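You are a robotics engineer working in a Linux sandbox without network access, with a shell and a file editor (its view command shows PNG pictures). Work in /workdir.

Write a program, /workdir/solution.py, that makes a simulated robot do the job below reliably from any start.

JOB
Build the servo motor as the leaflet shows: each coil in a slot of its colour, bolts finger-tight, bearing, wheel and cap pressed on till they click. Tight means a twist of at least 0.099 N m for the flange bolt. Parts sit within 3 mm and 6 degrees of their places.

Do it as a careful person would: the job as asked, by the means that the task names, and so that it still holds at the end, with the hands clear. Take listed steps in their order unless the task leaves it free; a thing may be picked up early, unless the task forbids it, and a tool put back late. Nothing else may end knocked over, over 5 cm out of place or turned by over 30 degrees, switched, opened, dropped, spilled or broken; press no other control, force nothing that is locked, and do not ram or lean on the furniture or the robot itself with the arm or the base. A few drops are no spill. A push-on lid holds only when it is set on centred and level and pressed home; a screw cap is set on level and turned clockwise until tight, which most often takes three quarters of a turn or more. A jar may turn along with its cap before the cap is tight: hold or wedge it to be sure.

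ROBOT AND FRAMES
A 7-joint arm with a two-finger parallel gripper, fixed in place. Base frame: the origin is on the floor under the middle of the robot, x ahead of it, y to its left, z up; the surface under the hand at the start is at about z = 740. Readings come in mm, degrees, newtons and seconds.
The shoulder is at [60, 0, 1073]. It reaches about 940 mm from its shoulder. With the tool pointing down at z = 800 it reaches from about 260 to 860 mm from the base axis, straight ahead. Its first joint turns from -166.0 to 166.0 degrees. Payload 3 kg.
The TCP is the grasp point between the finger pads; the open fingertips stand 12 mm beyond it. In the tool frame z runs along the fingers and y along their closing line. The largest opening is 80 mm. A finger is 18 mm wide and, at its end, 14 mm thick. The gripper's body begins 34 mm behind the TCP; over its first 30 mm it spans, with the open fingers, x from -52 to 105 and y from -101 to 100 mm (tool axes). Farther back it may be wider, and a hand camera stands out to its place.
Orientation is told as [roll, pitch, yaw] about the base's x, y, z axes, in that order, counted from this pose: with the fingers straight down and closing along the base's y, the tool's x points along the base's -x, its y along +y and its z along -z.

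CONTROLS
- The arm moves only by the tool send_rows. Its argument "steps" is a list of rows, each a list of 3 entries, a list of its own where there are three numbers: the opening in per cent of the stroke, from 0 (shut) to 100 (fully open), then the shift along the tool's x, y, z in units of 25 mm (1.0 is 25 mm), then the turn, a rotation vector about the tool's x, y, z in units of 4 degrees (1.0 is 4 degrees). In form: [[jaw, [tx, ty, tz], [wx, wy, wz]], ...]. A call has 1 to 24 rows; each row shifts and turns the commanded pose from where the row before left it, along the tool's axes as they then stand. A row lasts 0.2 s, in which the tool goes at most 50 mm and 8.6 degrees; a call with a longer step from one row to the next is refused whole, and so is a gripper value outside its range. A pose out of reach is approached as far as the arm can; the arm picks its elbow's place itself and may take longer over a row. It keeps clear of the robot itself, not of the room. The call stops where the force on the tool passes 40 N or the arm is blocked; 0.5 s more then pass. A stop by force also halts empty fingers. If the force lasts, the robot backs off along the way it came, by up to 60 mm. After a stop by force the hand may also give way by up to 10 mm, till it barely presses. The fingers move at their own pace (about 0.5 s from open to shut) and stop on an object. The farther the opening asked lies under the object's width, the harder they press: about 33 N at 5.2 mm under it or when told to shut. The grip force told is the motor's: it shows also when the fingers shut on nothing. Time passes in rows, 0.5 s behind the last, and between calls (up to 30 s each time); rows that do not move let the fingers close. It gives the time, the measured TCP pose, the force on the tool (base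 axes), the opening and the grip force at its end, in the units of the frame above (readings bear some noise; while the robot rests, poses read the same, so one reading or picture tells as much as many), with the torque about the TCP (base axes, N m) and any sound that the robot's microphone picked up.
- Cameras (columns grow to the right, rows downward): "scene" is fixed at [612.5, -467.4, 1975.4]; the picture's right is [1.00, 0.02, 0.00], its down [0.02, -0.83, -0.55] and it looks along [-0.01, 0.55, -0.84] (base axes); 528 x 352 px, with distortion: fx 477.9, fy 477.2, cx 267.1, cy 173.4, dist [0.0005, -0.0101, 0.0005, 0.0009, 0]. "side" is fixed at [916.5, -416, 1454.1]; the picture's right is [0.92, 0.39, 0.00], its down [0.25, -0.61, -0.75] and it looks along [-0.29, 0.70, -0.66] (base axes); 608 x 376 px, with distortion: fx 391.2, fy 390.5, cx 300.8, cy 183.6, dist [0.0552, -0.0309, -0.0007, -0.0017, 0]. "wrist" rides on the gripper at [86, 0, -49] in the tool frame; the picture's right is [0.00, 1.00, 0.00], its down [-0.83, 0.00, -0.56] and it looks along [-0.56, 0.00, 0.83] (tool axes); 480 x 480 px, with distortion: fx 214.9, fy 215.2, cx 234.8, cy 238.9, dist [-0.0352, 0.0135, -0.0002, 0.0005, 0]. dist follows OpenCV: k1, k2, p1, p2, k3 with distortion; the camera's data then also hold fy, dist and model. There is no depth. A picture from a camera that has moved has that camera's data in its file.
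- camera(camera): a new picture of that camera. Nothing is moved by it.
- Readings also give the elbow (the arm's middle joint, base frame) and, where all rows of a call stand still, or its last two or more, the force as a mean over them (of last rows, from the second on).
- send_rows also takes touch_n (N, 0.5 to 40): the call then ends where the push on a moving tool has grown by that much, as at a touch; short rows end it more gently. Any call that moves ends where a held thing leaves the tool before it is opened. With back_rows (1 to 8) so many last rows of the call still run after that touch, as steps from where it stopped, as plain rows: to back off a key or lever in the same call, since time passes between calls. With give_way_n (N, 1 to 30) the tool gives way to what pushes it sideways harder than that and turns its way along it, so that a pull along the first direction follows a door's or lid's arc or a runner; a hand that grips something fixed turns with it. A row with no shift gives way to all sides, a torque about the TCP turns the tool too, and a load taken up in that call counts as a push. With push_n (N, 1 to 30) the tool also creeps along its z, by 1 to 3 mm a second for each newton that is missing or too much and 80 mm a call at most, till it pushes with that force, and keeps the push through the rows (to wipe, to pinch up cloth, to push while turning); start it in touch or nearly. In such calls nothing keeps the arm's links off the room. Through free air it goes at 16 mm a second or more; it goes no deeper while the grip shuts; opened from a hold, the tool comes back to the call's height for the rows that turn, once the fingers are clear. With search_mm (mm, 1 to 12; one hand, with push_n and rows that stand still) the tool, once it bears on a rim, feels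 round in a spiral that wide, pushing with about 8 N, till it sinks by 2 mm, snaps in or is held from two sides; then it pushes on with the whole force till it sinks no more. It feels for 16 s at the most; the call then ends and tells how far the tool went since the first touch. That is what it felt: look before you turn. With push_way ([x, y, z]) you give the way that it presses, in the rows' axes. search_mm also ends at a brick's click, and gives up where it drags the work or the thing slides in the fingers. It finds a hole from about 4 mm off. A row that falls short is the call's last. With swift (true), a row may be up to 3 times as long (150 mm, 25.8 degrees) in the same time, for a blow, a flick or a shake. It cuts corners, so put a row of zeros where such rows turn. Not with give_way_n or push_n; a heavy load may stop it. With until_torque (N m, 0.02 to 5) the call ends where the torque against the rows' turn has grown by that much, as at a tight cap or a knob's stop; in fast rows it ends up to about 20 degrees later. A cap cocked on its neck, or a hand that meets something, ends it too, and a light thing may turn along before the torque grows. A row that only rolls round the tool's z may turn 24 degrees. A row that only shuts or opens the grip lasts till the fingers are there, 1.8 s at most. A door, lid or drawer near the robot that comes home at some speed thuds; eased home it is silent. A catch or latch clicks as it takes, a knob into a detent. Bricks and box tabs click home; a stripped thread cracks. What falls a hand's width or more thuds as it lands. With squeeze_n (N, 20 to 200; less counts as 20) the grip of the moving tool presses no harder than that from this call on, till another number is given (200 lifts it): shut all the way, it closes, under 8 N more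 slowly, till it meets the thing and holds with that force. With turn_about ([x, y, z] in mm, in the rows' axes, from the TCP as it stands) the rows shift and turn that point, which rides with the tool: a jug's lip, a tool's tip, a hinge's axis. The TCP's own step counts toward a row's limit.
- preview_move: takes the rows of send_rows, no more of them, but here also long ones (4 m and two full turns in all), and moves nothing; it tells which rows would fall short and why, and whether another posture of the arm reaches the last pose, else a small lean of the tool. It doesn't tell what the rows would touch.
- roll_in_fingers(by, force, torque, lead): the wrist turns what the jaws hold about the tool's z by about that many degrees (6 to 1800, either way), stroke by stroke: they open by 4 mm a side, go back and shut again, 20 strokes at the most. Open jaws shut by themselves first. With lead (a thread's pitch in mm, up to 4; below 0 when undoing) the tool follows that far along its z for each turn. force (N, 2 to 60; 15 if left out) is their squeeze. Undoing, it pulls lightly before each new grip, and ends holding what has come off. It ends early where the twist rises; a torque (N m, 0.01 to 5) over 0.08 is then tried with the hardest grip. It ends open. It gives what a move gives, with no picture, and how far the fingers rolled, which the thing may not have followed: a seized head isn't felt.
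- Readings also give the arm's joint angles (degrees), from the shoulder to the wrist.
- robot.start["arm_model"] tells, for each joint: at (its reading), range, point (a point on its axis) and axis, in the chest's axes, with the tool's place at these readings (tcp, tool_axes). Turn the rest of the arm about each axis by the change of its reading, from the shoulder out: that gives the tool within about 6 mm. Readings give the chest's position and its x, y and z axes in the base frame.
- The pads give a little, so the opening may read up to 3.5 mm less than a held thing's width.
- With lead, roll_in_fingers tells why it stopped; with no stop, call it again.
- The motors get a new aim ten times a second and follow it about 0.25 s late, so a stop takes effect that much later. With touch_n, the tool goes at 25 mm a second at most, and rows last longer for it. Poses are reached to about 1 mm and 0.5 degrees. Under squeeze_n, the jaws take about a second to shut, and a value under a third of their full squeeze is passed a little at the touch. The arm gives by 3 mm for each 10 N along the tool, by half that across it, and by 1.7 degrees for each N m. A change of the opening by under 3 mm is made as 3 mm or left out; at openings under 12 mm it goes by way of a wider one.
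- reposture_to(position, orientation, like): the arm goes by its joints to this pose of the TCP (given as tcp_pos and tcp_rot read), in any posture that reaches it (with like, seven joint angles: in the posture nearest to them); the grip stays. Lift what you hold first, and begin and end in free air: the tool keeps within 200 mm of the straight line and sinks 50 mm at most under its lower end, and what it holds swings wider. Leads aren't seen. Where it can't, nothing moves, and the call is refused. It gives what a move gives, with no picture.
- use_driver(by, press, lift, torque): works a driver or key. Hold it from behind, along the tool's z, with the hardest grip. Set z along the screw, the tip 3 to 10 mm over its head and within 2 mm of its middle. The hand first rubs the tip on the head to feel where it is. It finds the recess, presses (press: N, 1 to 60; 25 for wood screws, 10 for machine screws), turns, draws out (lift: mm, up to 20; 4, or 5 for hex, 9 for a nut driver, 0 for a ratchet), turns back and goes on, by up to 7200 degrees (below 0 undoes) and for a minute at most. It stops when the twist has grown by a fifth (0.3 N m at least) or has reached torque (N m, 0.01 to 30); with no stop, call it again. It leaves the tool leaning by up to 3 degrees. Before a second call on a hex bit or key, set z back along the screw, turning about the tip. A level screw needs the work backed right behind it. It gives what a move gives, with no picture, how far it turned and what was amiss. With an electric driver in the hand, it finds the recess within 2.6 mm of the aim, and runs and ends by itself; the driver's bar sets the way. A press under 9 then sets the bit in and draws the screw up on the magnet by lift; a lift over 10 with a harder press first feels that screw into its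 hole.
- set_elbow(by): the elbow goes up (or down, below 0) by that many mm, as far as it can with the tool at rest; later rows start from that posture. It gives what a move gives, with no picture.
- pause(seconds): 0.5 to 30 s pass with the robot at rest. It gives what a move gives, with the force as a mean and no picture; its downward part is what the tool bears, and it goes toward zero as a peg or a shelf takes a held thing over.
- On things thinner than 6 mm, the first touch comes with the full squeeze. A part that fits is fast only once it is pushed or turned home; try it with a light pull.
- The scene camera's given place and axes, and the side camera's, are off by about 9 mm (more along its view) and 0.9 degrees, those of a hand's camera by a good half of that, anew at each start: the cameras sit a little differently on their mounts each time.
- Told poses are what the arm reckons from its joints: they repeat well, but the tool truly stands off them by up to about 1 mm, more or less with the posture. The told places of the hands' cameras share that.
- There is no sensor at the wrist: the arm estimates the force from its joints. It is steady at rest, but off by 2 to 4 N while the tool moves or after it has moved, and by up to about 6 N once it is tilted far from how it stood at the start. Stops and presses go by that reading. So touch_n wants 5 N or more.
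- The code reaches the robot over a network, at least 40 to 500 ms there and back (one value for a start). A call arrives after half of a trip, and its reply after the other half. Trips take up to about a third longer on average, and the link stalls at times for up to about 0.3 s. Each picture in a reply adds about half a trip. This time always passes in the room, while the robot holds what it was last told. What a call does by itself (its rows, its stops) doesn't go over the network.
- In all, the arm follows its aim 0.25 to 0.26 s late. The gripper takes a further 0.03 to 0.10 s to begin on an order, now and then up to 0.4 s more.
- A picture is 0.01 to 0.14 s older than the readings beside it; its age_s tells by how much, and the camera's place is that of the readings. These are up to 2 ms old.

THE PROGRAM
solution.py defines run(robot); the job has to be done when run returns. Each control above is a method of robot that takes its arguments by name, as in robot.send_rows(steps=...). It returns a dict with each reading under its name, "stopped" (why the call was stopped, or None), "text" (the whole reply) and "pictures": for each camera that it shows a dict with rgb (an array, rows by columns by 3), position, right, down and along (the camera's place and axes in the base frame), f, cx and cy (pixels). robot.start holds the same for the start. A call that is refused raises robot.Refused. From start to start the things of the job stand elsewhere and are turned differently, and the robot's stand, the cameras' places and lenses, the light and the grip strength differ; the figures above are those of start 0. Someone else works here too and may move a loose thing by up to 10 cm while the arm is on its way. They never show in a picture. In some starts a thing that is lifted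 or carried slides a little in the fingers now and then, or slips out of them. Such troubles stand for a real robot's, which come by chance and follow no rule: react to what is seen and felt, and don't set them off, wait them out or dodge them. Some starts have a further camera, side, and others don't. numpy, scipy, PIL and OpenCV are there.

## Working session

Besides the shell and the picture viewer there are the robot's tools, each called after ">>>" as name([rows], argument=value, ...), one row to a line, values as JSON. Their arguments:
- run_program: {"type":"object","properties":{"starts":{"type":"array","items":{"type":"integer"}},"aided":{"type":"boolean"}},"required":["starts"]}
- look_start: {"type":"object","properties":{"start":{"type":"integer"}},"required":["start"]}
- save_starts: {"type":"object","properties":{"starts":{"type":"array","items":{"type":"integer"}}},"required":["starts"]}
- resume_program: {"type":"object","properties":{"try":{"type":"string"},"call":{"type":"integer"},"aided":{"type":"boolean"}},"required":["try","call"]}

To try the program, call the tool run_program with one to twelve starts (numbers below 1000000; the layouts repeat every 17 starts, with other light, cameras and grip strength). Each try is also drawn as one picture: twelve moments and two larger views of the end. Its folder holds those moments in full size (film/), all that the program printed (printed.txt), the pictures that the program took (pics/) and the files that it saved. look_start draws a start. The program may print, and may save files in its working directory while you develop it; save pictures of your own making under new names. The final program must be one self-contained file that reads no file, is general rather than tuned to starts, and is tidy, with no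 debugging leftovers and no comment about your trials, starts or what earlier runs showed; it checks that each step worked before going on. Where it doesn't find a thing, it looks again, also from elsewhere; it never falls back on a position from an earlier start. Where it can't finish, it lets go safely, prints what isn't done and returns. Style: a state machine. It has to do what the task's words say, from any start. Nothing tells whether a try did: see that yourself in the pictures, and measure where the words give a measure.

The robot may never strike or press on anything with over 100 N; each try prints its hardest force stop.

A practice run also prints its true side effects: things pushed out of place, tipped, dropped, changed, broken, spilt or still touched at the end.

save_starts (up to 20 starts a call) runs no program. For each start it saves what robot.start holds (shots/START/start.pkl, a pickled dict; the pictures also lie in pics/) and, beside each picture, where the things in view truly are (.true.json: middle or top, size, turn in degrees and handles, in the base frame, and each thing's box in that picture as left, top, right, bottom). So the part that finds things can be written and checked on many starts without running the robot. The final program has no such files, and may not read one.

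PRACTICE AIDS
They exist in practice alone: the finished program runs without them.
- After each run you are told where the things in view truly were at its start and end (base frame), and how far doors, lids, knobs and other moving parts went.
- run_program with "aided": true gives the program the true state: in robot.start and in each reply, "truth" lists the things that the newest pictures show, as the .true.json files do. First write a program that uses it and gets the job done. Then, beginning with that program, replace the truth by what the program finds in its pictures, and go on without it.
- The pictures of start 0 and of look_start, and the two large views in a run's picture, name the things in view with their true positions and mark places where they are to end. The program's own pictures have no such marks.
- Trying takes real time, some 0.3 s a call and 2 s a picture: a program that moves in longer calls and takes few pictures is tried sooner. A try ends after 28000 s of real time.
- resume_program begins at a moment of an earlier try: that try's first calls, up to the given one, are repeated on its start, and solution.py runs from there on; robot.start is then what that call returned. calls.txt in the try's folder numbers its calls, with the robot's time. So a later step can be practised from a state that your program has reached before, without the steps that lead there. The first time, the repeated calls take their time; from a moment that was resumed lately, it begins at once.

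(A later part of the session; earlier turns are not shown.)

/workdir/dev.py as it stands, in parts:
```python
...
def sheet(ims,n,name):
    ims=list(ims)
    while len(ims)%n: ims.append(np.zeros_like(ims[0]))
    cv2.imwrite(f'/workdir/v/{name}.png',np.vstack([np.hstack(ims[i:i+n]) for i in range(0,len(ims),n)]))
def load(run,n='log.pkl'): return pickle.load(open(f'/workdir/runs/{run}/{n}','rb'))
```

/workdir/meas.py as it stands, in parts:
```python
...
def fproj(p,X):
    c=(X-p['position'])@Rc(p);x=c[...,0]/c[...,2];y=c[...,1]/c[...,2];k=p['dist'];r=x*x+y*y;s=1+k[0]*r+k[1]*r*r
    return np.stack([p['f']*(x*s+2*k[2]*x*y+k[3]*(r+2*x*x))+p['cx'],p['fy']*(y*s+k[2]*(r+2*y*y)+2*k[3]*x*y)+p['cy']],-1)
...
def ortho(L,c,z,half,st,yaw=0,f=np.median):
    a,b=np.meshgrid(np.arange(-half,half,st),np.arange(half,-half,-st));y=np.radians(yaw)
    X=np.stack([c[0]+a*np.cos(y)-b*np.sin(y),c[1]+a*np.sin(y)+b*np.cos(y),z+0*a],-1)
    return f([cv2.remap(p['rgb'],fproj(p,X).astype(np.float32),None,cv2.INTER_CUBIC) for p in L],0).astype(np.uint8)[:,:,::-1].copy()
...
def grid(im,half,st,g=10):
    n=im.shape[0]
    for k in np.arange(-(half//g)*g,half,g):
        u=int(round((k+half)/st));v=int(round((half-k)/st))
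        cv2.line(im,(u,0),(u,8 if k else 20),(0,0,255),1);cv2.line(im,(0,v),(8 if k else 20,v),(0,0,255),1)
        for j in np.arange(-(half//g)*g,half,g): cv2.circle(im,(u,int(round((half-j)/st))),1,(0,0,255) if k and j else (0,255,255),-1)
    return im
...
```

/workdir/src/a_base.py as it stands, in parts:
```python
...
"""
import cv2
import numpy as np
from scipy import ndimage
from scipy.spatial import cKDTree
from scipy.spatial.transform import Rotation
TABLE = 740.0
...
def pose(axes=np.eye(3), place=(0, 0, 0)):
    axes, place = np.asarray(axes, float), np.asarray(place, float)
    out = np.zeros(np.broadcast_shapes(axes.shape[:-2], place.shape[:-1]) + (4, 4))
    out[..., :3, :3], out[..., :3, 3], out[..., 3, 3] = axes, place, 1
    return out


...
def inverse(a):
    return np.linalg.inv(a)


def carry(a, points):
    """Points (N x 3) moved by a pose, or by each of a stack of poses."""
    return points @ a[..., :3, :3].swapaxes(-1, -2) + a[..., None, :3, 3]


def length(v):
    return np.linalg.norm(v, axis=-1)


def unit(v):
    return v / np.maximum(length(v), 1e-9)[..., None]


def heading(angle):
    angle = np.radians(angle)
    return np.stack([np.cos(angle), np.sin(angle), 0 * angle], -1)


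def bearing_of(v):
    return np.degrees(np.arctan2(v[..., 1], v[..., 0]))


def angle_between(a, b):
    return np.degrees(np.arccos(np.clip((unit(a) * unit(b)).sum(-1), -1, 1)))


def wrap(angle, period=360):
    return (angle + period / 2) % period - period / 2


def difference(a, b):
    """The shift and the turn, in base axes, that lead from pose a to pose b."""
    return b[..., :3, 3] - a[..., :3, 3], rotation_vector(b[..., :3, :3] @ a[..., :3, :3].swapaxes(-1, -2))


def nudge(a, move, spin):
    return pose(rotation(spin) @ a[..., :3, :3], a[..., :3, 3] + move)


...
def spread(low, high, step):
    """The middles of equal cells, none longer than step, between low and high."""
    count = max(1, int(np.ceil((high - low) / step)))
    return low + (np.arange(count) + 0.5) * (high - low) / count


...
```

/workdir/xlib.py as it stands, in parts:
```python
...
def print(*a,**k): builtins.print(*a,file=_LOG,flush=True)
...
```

View /workdir/v/a.png

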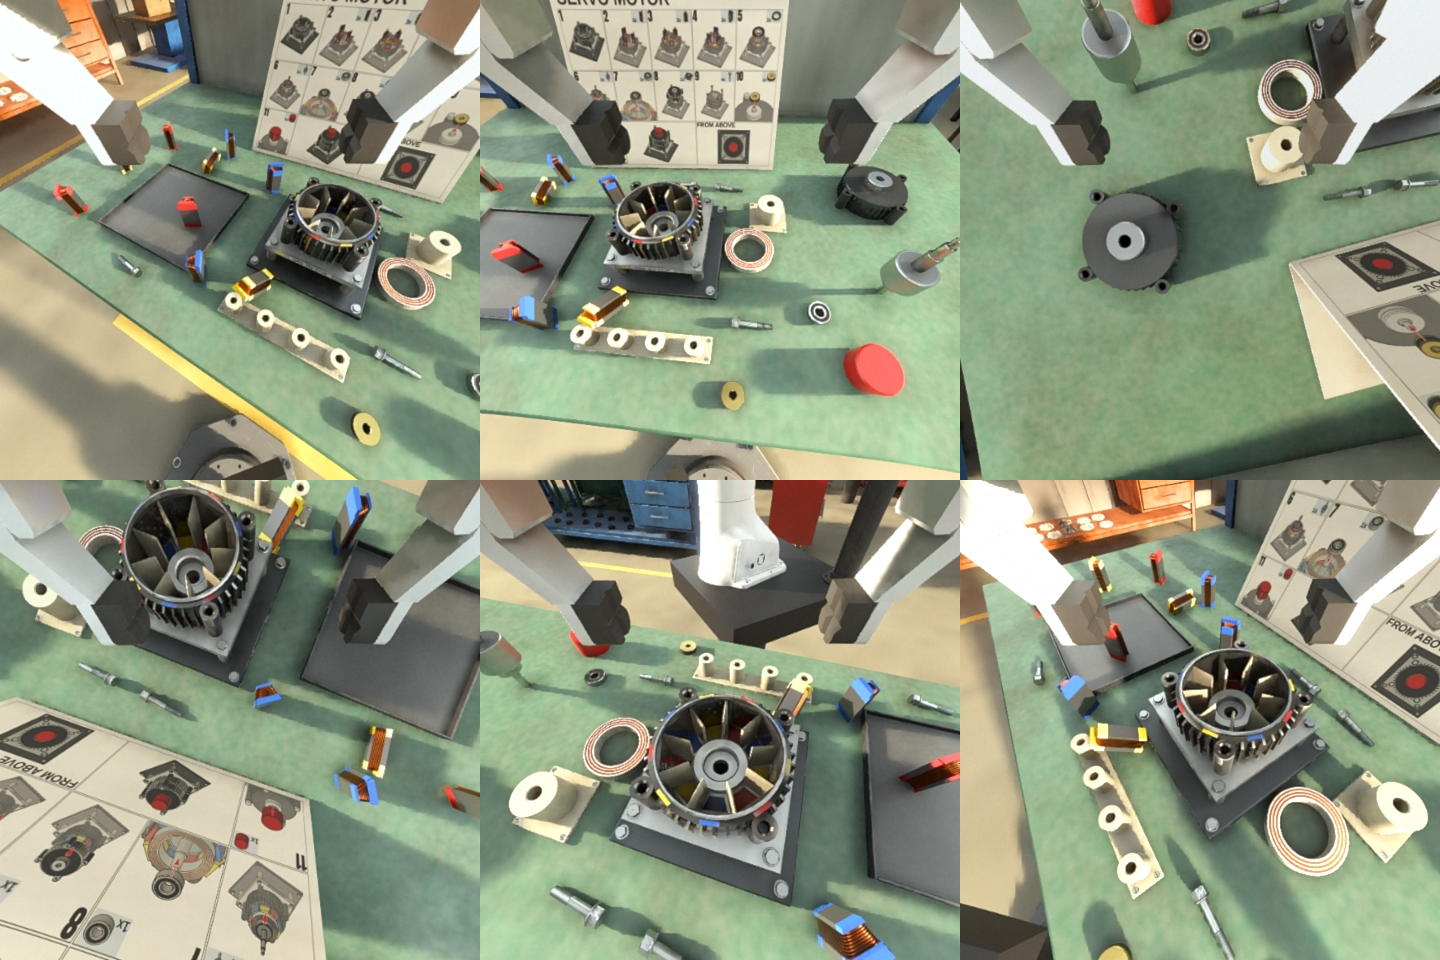

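```bash
cd /workdir/src && cat > c_solids.py <<'E'


# ------------------------------------------------------------------------------------------------------------- solids

RED, YELLOW, BLUE, COPPER, CREAM, GREY, DARK, LOOSE, MAT = range(9)
COLOUR_NAMES = {RED: 'red', YELLOW: 'yellow', BLUE: 'blue'}


def crossing(start, speed, low, high):
    """When straight flights enter and leave the space between two levels."""
    speed = np.where(abs(speed) < 1e-9, 1e-9, speed)
    a, b = (low - start) / speed, (high - start) / speed
    return np.minimum(a, b), np.maximum(a, b)


class Round:
    """An upright cylinder or tube. Its rims count as visible edges where 'rims' names them (t: top, b: bottom)."""

    def __init__(self, outer, bottom, top, colour, inner=0.0, at=(0, 0), rims='tb'):
        self.outer, self.inner, self.bottom, self.top = outer, inner, bottom, top
        self.colour, self.at, self.rims = colour, np.array([at[0], at[1], 0.0]), rims

    def distance(self, p):
        radius = np.hypot(p[..., 0] - self.at[0], p[..., 1] - self.at[1])
        side = np.maximum(radius - self.outer, self.inner - radius) if self.inner else radius - self.outer
        return np.maximum(side, np.maximum(self.bottom - p[..., 2], p[..., 2] - self.top))

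    def cast(self, eye, rays):
        start = eye - self.at
        a = rays[:, 0] ** 2 + rays[:, 1] ** 2 + 1e-12
        middle = -(rays[:, :2] @ start[:2]) / a
        miss = start[:2] @ start[:2] - a * middle ** 2
        half, bore = (np.sqrt(np.maximum(r * r - miss, 0) / a) for r in (self.outer, self.inner))
        enter, leave = crossing(start[2], rays[:, 2], self.bottom, self.top)
        enter, leave = np.maximum(enter, middle - half), np.minimum(leave, middle + half)
        enter = np.where(abs(enter - middle) < bore, middle + bore, enter)
        return np.where((enter < leave) & (leave > 0), enter, np.inf)

    def circle(self, radius, level, step):
        out = heading(spread(0, 360, min(30, np.degrees(step / radius))))
        return self.at + radius * out + level * Z, out

    def edges(self, step):
        for level, way in [(self.top, 1)] * ('t' in self.rims) + [(self.bottom, -1)] * ('b' in self.rims):
            for radius, side in [(self.outer, 1)] + [(self.inner, -1)] * (self.inner > 0):
                points, out = self.circle(radius, level, step)
                yield points, np.cross(Z, out), side * out + way * Z

    def outline(self, eye, step):
        to_eye = (eye - self.at) * [1, 1, 0]
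        if self.rims and length(to_eye) > self.outer:
            levels = spread(self.bottom, self.top, step)[:, None] * Z
            for side in (-1, 1):
                out = heading(bearing_of(to_eye) + side * np.degrees(np.arccos(self.outer / length(to_eye))))
                yield self.at + self.outer * out + levels, Z + 0 * levels, out + 0 * levels

    def faces(self, step):
        for level in spread(self.bottom, self.top, step):
            yield self.circle(self.outer, level, step)
        for radius in spread(self.inner, self.outer, step):
            for level, way in ((self.top, Z), (self.bottom, -Z)):
                points, _ = self.circle(radius, level, step)
                yield points, way + 0 * points


class Prism:
    """An upright convex prism, its corners given anticlockwise."""

    def __init__(self, corners, bottom, top, colour, rims='tb'):
        self.corners = np.c_[np.array(corners, float), np.zeros(len(corners))]
        self.sides = np.roll(self.corners, -1, 0) - self.corners
        self.normals = unit(np.cross(self.sides, Z))
        self.offsets = (self.normals * self.corners).sum(1)
        self.bottom, self.top, self.colour, self.rims = bottom, top, colour, rims

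    def distance(self, p):
        out = np.maximum(self.bottom - p[..., 2], p[..., 2] - self.top)
        for normal, offset in zip(self.normals, self.offsets):
            out = np.maximum(out, p[..., 0] * normal[0] + p[..., 1] * normal[1] - offset)
        return out

    def cast(self, eye, rays):
        enter, leave = crossing(eye[2], rays[:, 2], self.bottom, self.top)
        a, b = crossing(self.normals @ eye, rays @ self.normals.T, -1e6, self.offsets)
        enter, leave = np.maximum(enter, a.max(1)), np.minimum(leave, b.min(1))
        return np.where((enter < leave) & (leave > 0), enter, np.inf)

    def along(self, i, step):
        return self.corners[i] + spread(0, 1, step / length(self.sides[i]))[:, None] * self.sides[i]

    def edges(self, step):
        levels = spread(self.bottom, self.top, step)[:, None] * Z
        for i in range(len(self.corners) if self.rims else 0):
            points = self.along(i, step)
            for level, way in [(self.top, 1)] * ('t' in self.rims) + [(self.bottom, -1)] * ('b' in self.rims):
                yield points + level * Z, unit(self.sides[i]) + 0 * points, self.normals[i] + way * Z + 0 * points
            yield self.corners[i] + levels, Z + 0 * levels, self.normals[i] + self.normals[i - 1] + 0 * levels

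    def outline(self, eye, step):
        return ()

    def faces(self, step):
        for i, normal in enumerate(self.normals):
            points = (self.along(i, step) + spread(self.bottom, self.top, step)[:, None, None] * Z).reshape(-1, 3)
            yield points, normal + 0 * points
        low, high = self.corners.min(0), self.corners.max(0)
        cells = grid(spread(low[0], high[0], step), spread(low[1], high[1], step), [0])
        cells = cells[(cells @ self.normals.T < self.offsets).all(1)]
        yield cells + self.top * Z, Z + 0 * cells
        yield cells + self.bottom * Z, -Z + 0 * cells


def block(x0, x1, y0, y1, bottom, top, colour, rims='tb'):
    return Prism([(x0, y0), (x1, y0), (x1, y1), (x0, y1)], bottom, top, colour, rims)


def wedge(x0, x1, half0, half1, bottom, top, colour, rims='tb'):
    return Prism([(x0, -half0), (x1, -half1), (x1, half1), (x0, half0)], bottom, top, colour, rims)


def joined(groups):
    return [np.concatenate(column) for column in zip(*groups)]


class Model:
    """The shape and the colours of one kind of thing, upright on its foot. It looks the same turned by 'period'."""

    def __init__(self, name, pieces, period, step):
        self.name, self.pieces, self.period, self.step = name, pieces, period, step
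        points, normals, colours = joined((p, n, np.full(len(p), piece.colour))
                                          for piece in pieces for p, n in piece.faces(1.6 * step))
        bare = self.distance(points + 0.3 * normals) > 0.1
        self.points, self.normals, self.colours = points[bare], normals[bare], colours[bare]
        edges = joined(edge for piece in pieces for edge in piece.edges(step))
        bare = self.distance(edges[0] + 0.3 * edges[2]) > 0.1
        self.edges = [column[bare] for column in edges]
        self.shell = np.concatenate([self.points, self.edges[0]])
        self.middle = (self.shell.min(0) + self.shell.max(0)) / 2
        self.radius = length(self.shell - self.middle).max()
        self.height = self.shell[:, 2].max()

    def distance(self, p):
        out = self.pieces[0].distance(p)
        for piece in self.pieces[1:]:
            out = np.minimum(out, piece.distance(p))
        return out

    def cast(self, eye, rays):
        return np.min([piece.cast(eye, rays) for piece in self.pieces], 0)

    def contours(self, eye):
        """Points of all edges and outlines, their directions, and the way out of the solid at each."""
        return joined([self.edges] + [edge for piece in self.pieces for edge in piece.outline(eye, self.step)])


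class Thing:
    """A model at a pose in the room, with the pictures that have shown it there."""

    def __init__(self, model, at, views=(), score=0.0):
        self.model, self.pose, self.views, self.score = model, at, list(views), score

    @property
    def middle(self):
        return self.pose[:3, :3] @ self.model.middle + self.pose[:3, 3]

    @property
    def tilt(self):
        return angle_between(self.pose[:3, 2], Z)

    def distance(self, points, within=30.0):
        """How far points are from the solid; all that is farther than 'within' counts as that far."""
        out = np.full(points.shape[:-1], within)
        offset = points - self.middle
        near = np.einsum('...i,...i', offset, offset) < (self.model.radius + within) ** 2
        if near.any():
            out[near] = np.minimum(within, self.model.distance(carry(inverse(self.pose), points[near])))
        return out

    def cast(self, eye, rays):
        """How far rays of unit length go till they meet the solid."""
        out = np.full(len(rays), np.inf)
        offset = self.middle - eye
        near = offset @ offset - np.maximum(rays @ offset, 0) ** 2 < self.model.radius ** 2
        if near.any():
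            axes = self.pose[:3, :3]
            out[near] = self.model.cast((eye - self.pose[:3, 3]) @ axes, rays[near] @ axes)
        return out
E
cat > e_view.py <<'E'


# ----------------------------------------------------------------------------------------------------------- pictures

def ramp(value, low, high):
    return np.clip((value - low) / (high - low), 0, 1)


def classify(rgb):
    """How well each pixel goes with each of the colours, from 0 to 1."""
    hue, strength, light = cv2.split(cv2.cvtColor(rgb.astype(np.float32), cv2.COLOR_RGB2HSV))

    def near(middle, half, soft):
        return ramp(abs(wrap(hue - middle)), half + soft, half)

    chroma = strength * light
    vivid = ramp(strength, 0.28, 0.45) * ramp(chroma, 10, 25)
    mat = near(140, 40, 15) * ramp(strength, 0.07, 0.16) * ramp(chroma, 4, 10)
    grey = (1 - mat) * (1 - vivid)
    layers = [near(358, 10, 8) * vivid, near(52, 12, 8) * vivid, near(218, 17, 12) * vivid,
              near(22, 13, 10) * vivid + 0.6 * grey * ramp(light, 50, 25), grey * ramp(light, 70, 130), grey,
              grey * ramp(light, 170, 90), 1 - mat, mat]
    return (255 * np.minimum(np.stack(layers, -1), 1)).astype(np.uint8)


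def slopes(rgb, blur):
    """Per pixel: the products xx, xy and yy of the colour slopes, summed over the channels."""
    image = cv2.GaussianBlur(np.sqrt(rgb.astype(np.float32) + 4), (0, 0), blur)
    gx, gy = cv2.Scharr(image, -1, 1, 0) / 32, cv2.Scharr(image, -1, 0, 1) / 32
    return np.stack([np.einsum('ijk,ijk->ij', a, b) for a, b in ((gx, gx), (gx, gy), (gy, gy))], -1)


def sample(image, pixels):
    flat = pixels.reshape(-1, 2).astype(np.float32)
    table = np.resize(flat, (-(-len(flat) // 256), 256, 2))
    values = cv2.remap(image, table, None, cv2.INTER_LINEAR).reshape((-1,) + image.shape[2:])
    return values[:len(flat)].reshape(pixels.shape[:-1] + image.shape[2:])


class View:
    """A picture without its lens distortion, and where it was taken from."""

    def __init__(self, picture, tool=None, opening=0.0):
        self.lens = np.array([[picture['f'], 0, picture['cx']], [0, picture.get('fy', picture['f']), picture['cy']],
                              [0, 0, 1.0]])
        self.size = picture['rgb'].shape[1::-1]
        maps = cv2.initUndistortRectifyMap(self.lens, np.array(picture.get('dist', [0.0] * 5)), None, self.lens,
                                           self.size, cv2.CV_32FC1)
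        self.rgb = cv2.remap(np.ascontiguousarray(picture['rgb']), *maps, cv2.INTER_CUBIC)
        self.frame = cv2.remap(np.ones(self.rgb.shape[:2], np.uint8), *maps, cv2.INTER_NEAREST)
        self.camera = pose(np.c_[picture['right'], picture['down'], picture['along']], picture['position'])
        self.tool, self.opening, self.clear, self.held = tool, opening, self.frame, None

    def mount(self, on_tool):
        """Sets where the camera rides on the tool, and blanks out the hand."""
        self.camera, clear = self.tool @ on_tool, self.frame.copy()
        for corners in hand_outlines(self.opening):
            cv2.fillConvexPoly(clear, cv2.convexHull(self.project(carry(self.tool, corners))[0].astype(np.int32)), 0)
        self.clear = cv2.erode(clear, np.ones((5, 5), np.uint8), borderValue=0)

    @property
    def eye(self):
        return self.camera[:3, 3]

    @functools.lru_cache(maxsize=40)
    def features(self):
        return classify(cv2.GaussianBlur(self.rgb, (0, 0), 0.6)), slopes(self.rgb, 0.55)

    def project(self, points):
        local = (points - self.eye) @ self.camera[:3, :3] @ self.lens.T
        return local[..., :2] / np.maximum(local[..., 2:], 1), local[..., 2]

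    def rays(self, pixels):
        return unit(np.c_[pixels, np.ones(len(pixels))] @ inverse(self.lens).T @ self.camera[:3, :3].T)

    def covers(self, points):
        pixels, depth = self.project(points)
        column, row = np.clip(pixels.round(), 0, np.subtract(self.size, 1)).astype(int).T
        return (depth > 20) & (self.clear[row, column] > 0)

    def sees(self, points, things):
        """Which of the points are in the picture with none of the things in front of them."""
        seen = self.covers(points)
        for thing in things:
            offsets = points[seen] - self.eye
            seen[seen] = thing.cast(self.eye, unit(offsets)) > length(offsets)
        return seen
E
cd /workdir && cat > /tmp/t.py <<'E'
import sys,time,pickle; sys.path.insert(0,'/workdir')
from meas import *
L=load('003_start0','ba.pkl')
def o(c,z,half,st,yaw=45,d=420,g=10): 
    V=[p for p in near(L,[*c,740+z],d) if (p['position'][2]-740-z)/np.linalg.norm(p['position']-[*c,740+z])>.7]
    print(len(V));return grid(ortho(V,c,740+z,half,st,yaw-90),half,st,g)
sheet([o((365,490),12,120,.4),o((490,205),3,120,.4),o((775,251),3,60,.2),o((946,93),37,90,.3),o((601,318.3),49,105,.35),o((601,318.3),10,105,.35)],3,'a')
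E
python3 /tmp/t.py
```

```text
3
20
17
0
numpy/_core/fromnumeric.py:3860: RuntimeWarning: Mean of empty slice.
  return _methods._mean(a, axis=axis, dtype=dtype,
numpy/_core/_methods.py:144: RuntimeWarning: invalid value encountered in scalar divide
  ret = ret.dtype.type(ret / rcount)
/workdir/meas.py:44: RuntimeWarning: invalid value encountered in cast
  return f([cv2.remap(p['rgb'],fproj(p,X).astype(np.float32),None,cv2.INTER_CUBIC) for p in L],0).astype(np.uint8)[:,:,::-1].copy()
Traceback (most recent call last):
  File "/tmp/t.py", line 7, in <module>
    sheet([o((365,490),12,120,.4),o((490,205),3,120,.4),o((775,251),3,60,.2),o((946,93),37,90,.3),o((601,318.3),49,105,.35),o((601,318.3),10,105,.35)],3,'a')
                                                                             ~^^^^^^^^^^^^^^^^^^^
  File "/tmp/t.py", line 6, in o
    print(len(V));return grid(ortho(V,c,740+z,half,st,yaw-90),half,st,g)
                              ~~~~~^^^^^^^^^^^^^^^^^^^^^^^^^^
  File "/workdir/meas.py", line 44, in ortho
    return f([cv2.remap(p['rgb'],fproj(p,X).astype(np.float32),None,cv2.INTER_CUBIC) for p in L],0).astype(np.uint8)[:,:,::-1].copy()
           ~~~~~~~~~~~~~~~~~~~~~~~~~~~~~~~~~~~~~~~~~~~~~~~~~~~~~~~~~~~~~~~~~~~~~~~~~~~~~~~~~~~~~~~~~~~~~~~~~~~~~~~~~^^^^^^^^^^
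IndexError: invalid index to scalar variable.
```

View /workdir/v/a.png

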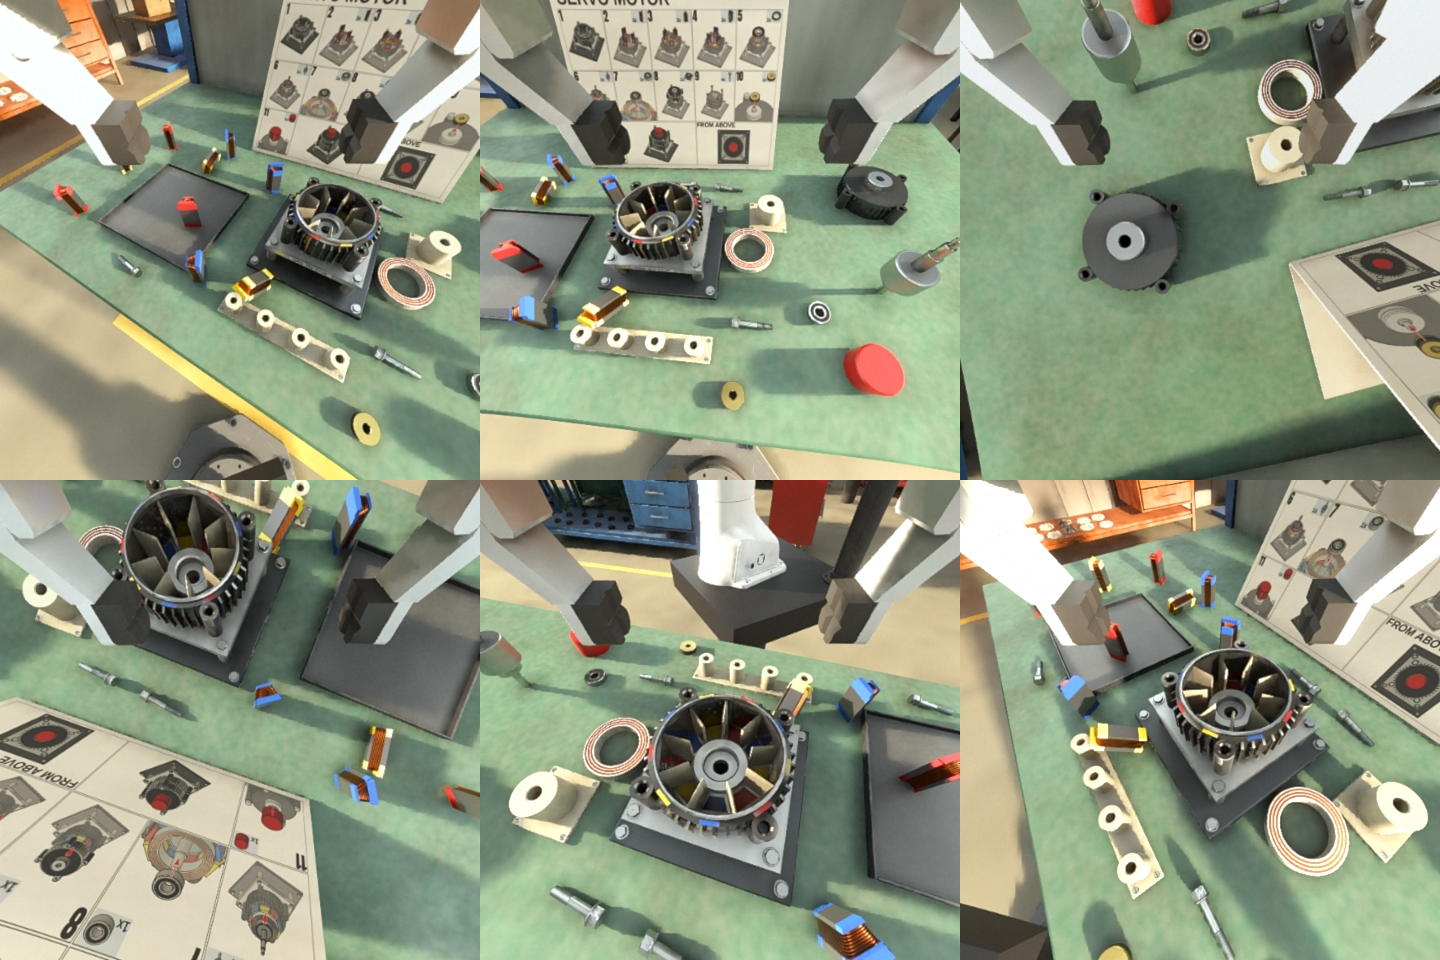

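```bash
cd /workdir/src && sed -i 's/^import cv2$/import functools\n\nimport cv2/' a_base.py && sed -i 's/^from scipy.spatial import cKDTree$/from scipy.optimize import least_squares/' a_base.py && cat > d_hand.py <<'E'


# ----------------------------------------------------------------------------------------------------------- the hand

CAMERA_MOUNT = pose(np.transpose([[0, 1, 0], [-0.8269, 0, -0.5623], [-0.5623, 0, 0.8269]]), (86, 0, -48))
FINGERTIP = 12.0
FINGER_SECTIONS = np.array([[12, 9, 0, 14], [-8, 9, 0, 17], [-22, 10.5, 8, 26], [-35, 10.5, 0, 26]])
"""A finger's cross-sections: level, half width, and how far its inner and outer faces are behind the pad."""


def finger_corners(opening, side):
    return np.array([[[x, side * (opening / 2 + y), level] for x, y in
                      ((-half, inner), (half, inner), (half, outer), (-half, outer))]
                     for level, half, inner, outer in FINGER_SECTIONS])


def hand_outlines(opening):
    """The corners of the convex pieces of the hand that show in its camera's pictures."""
    yield grid([-18, 20], [-101, 101], [-34, -45])
    for side in (-1, 1):
        corners = finger_corners(opening, side)
        for i in range(len(corners) - 1):
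            yield corners[i:i + 2].reshape(-1, 3)
E
cat > f_calib.py <<'E'


def landmark_pairs(views):
    """Spots that two views have in common: rows of both views' numbers and both rays, in camera axes."""
    finder = cv2.SIFT_create(nfeatures=1200, contrastThreshold=0.012, enable_precise_upscale=True)
    spots, rows = [], []
    for view in views:
        keys, codes = finder.detectAndCompute(cv2.cvtColor(view.rgb, cv2.COLOR_RGB2GRAY), view.clear)
        spots.append((np.array([(*key.pt, 1) for key in keys]) @ inverse(view.lens).T, codes))
    for i, (rays, codes) in enumerate(spots):
        for j, (other_rays, other_codes) in enumerate(spots[:i]):
            if length(views[i].eye - views[j].eye) < 450:
                rows += [(i, j, *rays[best.queryIdx], *other_rays[best.trainIdx])
                         for best, second in cv2.BFMatcher().knnMatch(codes, other_codes, k=2)
                         if best.distance < 0.72 * second.distance]
    return np.array(rows)


def calibrate(views):
    """Finds how the camera truly sits on the hand, so that the rays to common spots meet. Gives also the spots."""
    pairs = landmark_pairs(views)
    tools = np.array([view.tool for view in views])
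    first, second = pairs[:, :2].astype(int).T

    def rays(change):
        cameras = tools @ nudge(CAMERA_MOUNT, change[:3], change[3:])
        one, two = cameras[first], cameras[second]
        return one, two, (one[:, :3, :3] @ pairs[:, 2:5, None])[..., 0], (two[:, :3, :3] @ pairs[:, 5:, None])[..., 0]

    def misses(change):
        one, two, a, b = rays(change)
        base = two[:, :3, 3] - one[:, :3, 3]
        slope_a = (np.cross(base, b)[:, None] @ one[:, :3, :2])[:, 0]
        slope_b = (np.cross(base, a)[:, None] @ two[:, :3, :2])[:, 0]
        return views[0].lens[0, 0] * (np.cross(base, b) * a).sum(1) / np.hypot(length(slope_a), length(slope_b))

    change = np.zeros(6)
    for limit, scale in ((12, 2.0), (3, 0.5), (1.5, 0.3)):
        good = abs(misses(change)) < limit
        change = least_squares(lambda c: np.r_[misses(c)[good], 0.02 * c], change, loss='soft_l1', f_scale=scale).x
    one, two, a, b = rays(change)
    across = np.cross(a, b)
    reach = (np.cross(two[:, :3, 3] - one[:, :3, 3], b) * across).sum(1) / (across ** 2).sum(1)
    good = (abs(misses(change)) < 0.8) & (reach > 0) & (angle_between(a, b) > 7)
    return nudge(CAMERA_MOUNT, change[:3], change[3:]), (one[:, :3, 3] + reach[:, None] * a)[good]
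E
cd /workdir && cat > build.sh <<'E'
cd /workdir; cat src/[a-y]_*.py > lib.py
E
sh build.sh; cat > od.py <<'E'
"offline helpers for the real modules"
import sys,time,pickle,json,os; sys.path.insert(0,'/workdir')
from lib import *
from dev import sheet
np.set_printoptions(suppress=True,linewidth=200,precision=2)
def survey(s,run='009'):
    L=pickle.load(open(f'/workdir/runs/{run}_start{s}/log.pkl','rb'))
    V=[View(p,p['tool'],p['w']) for p in L['views']]
    for v,p in zip(V,L['views']): v.tag=p['tag'];v.mount(CAMERA_MOUNT)
    f=f'/workdir/runs/{run}_start{s}/cal.pkl'
    if not os.path.exists(f): pickle.dump(calibrate(V),open(f,'wb'))
    M,P=pickle.load(open(f,'rb'))
    for v in V: v.mount(M)
    T={}
    for p in L['views']:
        for t in p['truth'] or []: T[(t['name'],tuple(np.round(np.array(t['centre'])/3)))]=t
    return V,M,P,list(T.values()),L['start']
def ortho(V,c,z,half,st,yaw=0,g=10):
    a,b=np.meshgrid(np.arange(-half,half,st),np.arange(half,-half,-st))
    P=np.array([c[0],c[1],TABLE+z])+a[...,None]*heading(yaw)+b[...,None]*heading(yaw+90);S=0;W=1e-9
    for v in V:
        u,d=v.project(P);w=sample(v.clear,u)*(d>20)*(np.maximum(v.eye[2]-P[...,2],0)/length(v.eye-P)**2)**4;w=w*1e10
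        S=S+w[...,None]*cv2.remap(v.rgb,u.astype(np.float32),None,cv2.INTER_CUBIC);W=W+w
    from meas import grid as gr
    return gr((S/W[...,None]).astype(np.uint8)[:,:,::-1].copy(),half,st,g)
def draw(v,things,c=None,rad=50,size=400,others=()):
    if c is None: s=size/480;M=np.array([[s,0,0],[0,s,0.]])
    else:
        u,d=v.project(np.array(c,float));s=size/2/(215*rad/length(c-v.eye));M=np.array([[s,0,size/2-s*u[0]],[0,s,size/2-s*u[1]]])
    im=cv2.warpAffine(np.ascontiguousarray((v.rgb*(.6+.4*v.clear[...,None])).astype(np.uint8)[:,:,::-1]),M,(size,size),flags=cv2.INTER_CUBIC)
    for t in things:
        p,_,o=t.model.contours(carry(inverse(t.pose),v.eye[None])[0]);ok=v.sees(carry(t.pose,p+.3*o),[t,*others])
        for u in v.project(carry(t.pose,p[ok]))[0]@M[:,:2].T+M[:,2]:
            if abs(u).max()<2000: cv2.circle(im,(int(u[0]*16),int(u[1]*16)),12 if c is not None else 2,(255,0,255),-1,cv2.LINE_AA,4)
    return np.ascontiguousarray(im[::-1,::-1])
E
cat > /tmp/t.py <<'E'
from od import *
for s in range(12):
    t=time.time();V,M,P,T,st=survey(s);m,w=difference(CAMERA_MOUNT,M);z=P[:,2];z=z[abs(z-740)<3]
    print(s,m,w,len(P),len(z),np.median(z).round(2),round(time.time()-t,1))
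V,M,P,T,st=survey(0)
sheet([ortho(V,(365,490),12,120,.4,-45),ortho(V,(490,205),3,120,.4,-45),ortho(V,(775,251),3,60,.2,-45),ortho(V,(946,93),37,90,.3,6),ortho(V,(601,318.3),49,105,.35,-45),cv2.resize(draw(V[2],[],size=480),(600,600))],3,'a')
E
PYTHONPATH=/workdir python3 /tmp/t.py
```

```text
Traceback (most recent call last):
  File "/tmp/t.py", line 1, in <module>
    from od import *
  File "/workdir/od.py", line 3, in <module>
    from lib import *
  File "/workdir/lib.py", line 9, in <module>
    import cv2
ModuleNotFoundError: No module named 'cv2'
```

```bash
cd /workdir && cp /tmp/t.py t.py && python3 t.py
```

```text
0 [-2.45 -0.59  1.67] [-0.29  0.1   0.06] 685 44 740.48 2.6
1 [-4.59 -0.55 -0.82] [ 0.32 -0.23  0.12] 518 11 740.66 2.6
2 [-2.14 -0.32 -7.25] [ 0.35 -0.05  0.24] 700 133 740.17 2.5
3 [-3.57  2.91  5.01] [-0.37  0.07  0.05] 486 40 740.6 2.7
4 [ 1.97  4.54 -4.22] [-0.46  0.32 -0.13] 559 110 741.0 2.0
5 [-7.12 -3.1  12.84] [ 0.04 -0.02 -0.44] 396 35 738.84 1.8
6 [-7.86 -0.21  8.33] [-0.48 -0.12 -0.2 ] 869 207 739.72 2.3
7 [-2.64 -0.35  0.66] [-0.24 -0.63 -0.08] 538 64 739.13 1.9
8 [ 2.75  7.49 -1.65] [-0.19 -0.41  0.41] 588 43 740.65 2.3
9 [  6.46   0.33 -10.93] [-0.3   0.06 -0.12] 547 54 740.89 1.3
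10 [ -0.42  -6.16 -11.27] [-0.18 -0.25 -0.55] 486 24 740.71 1.9
11 [ 2.76  1.51 -5.5 ] [ 0.26 -0.34  0.45] 553 37 740.79 2.0
```

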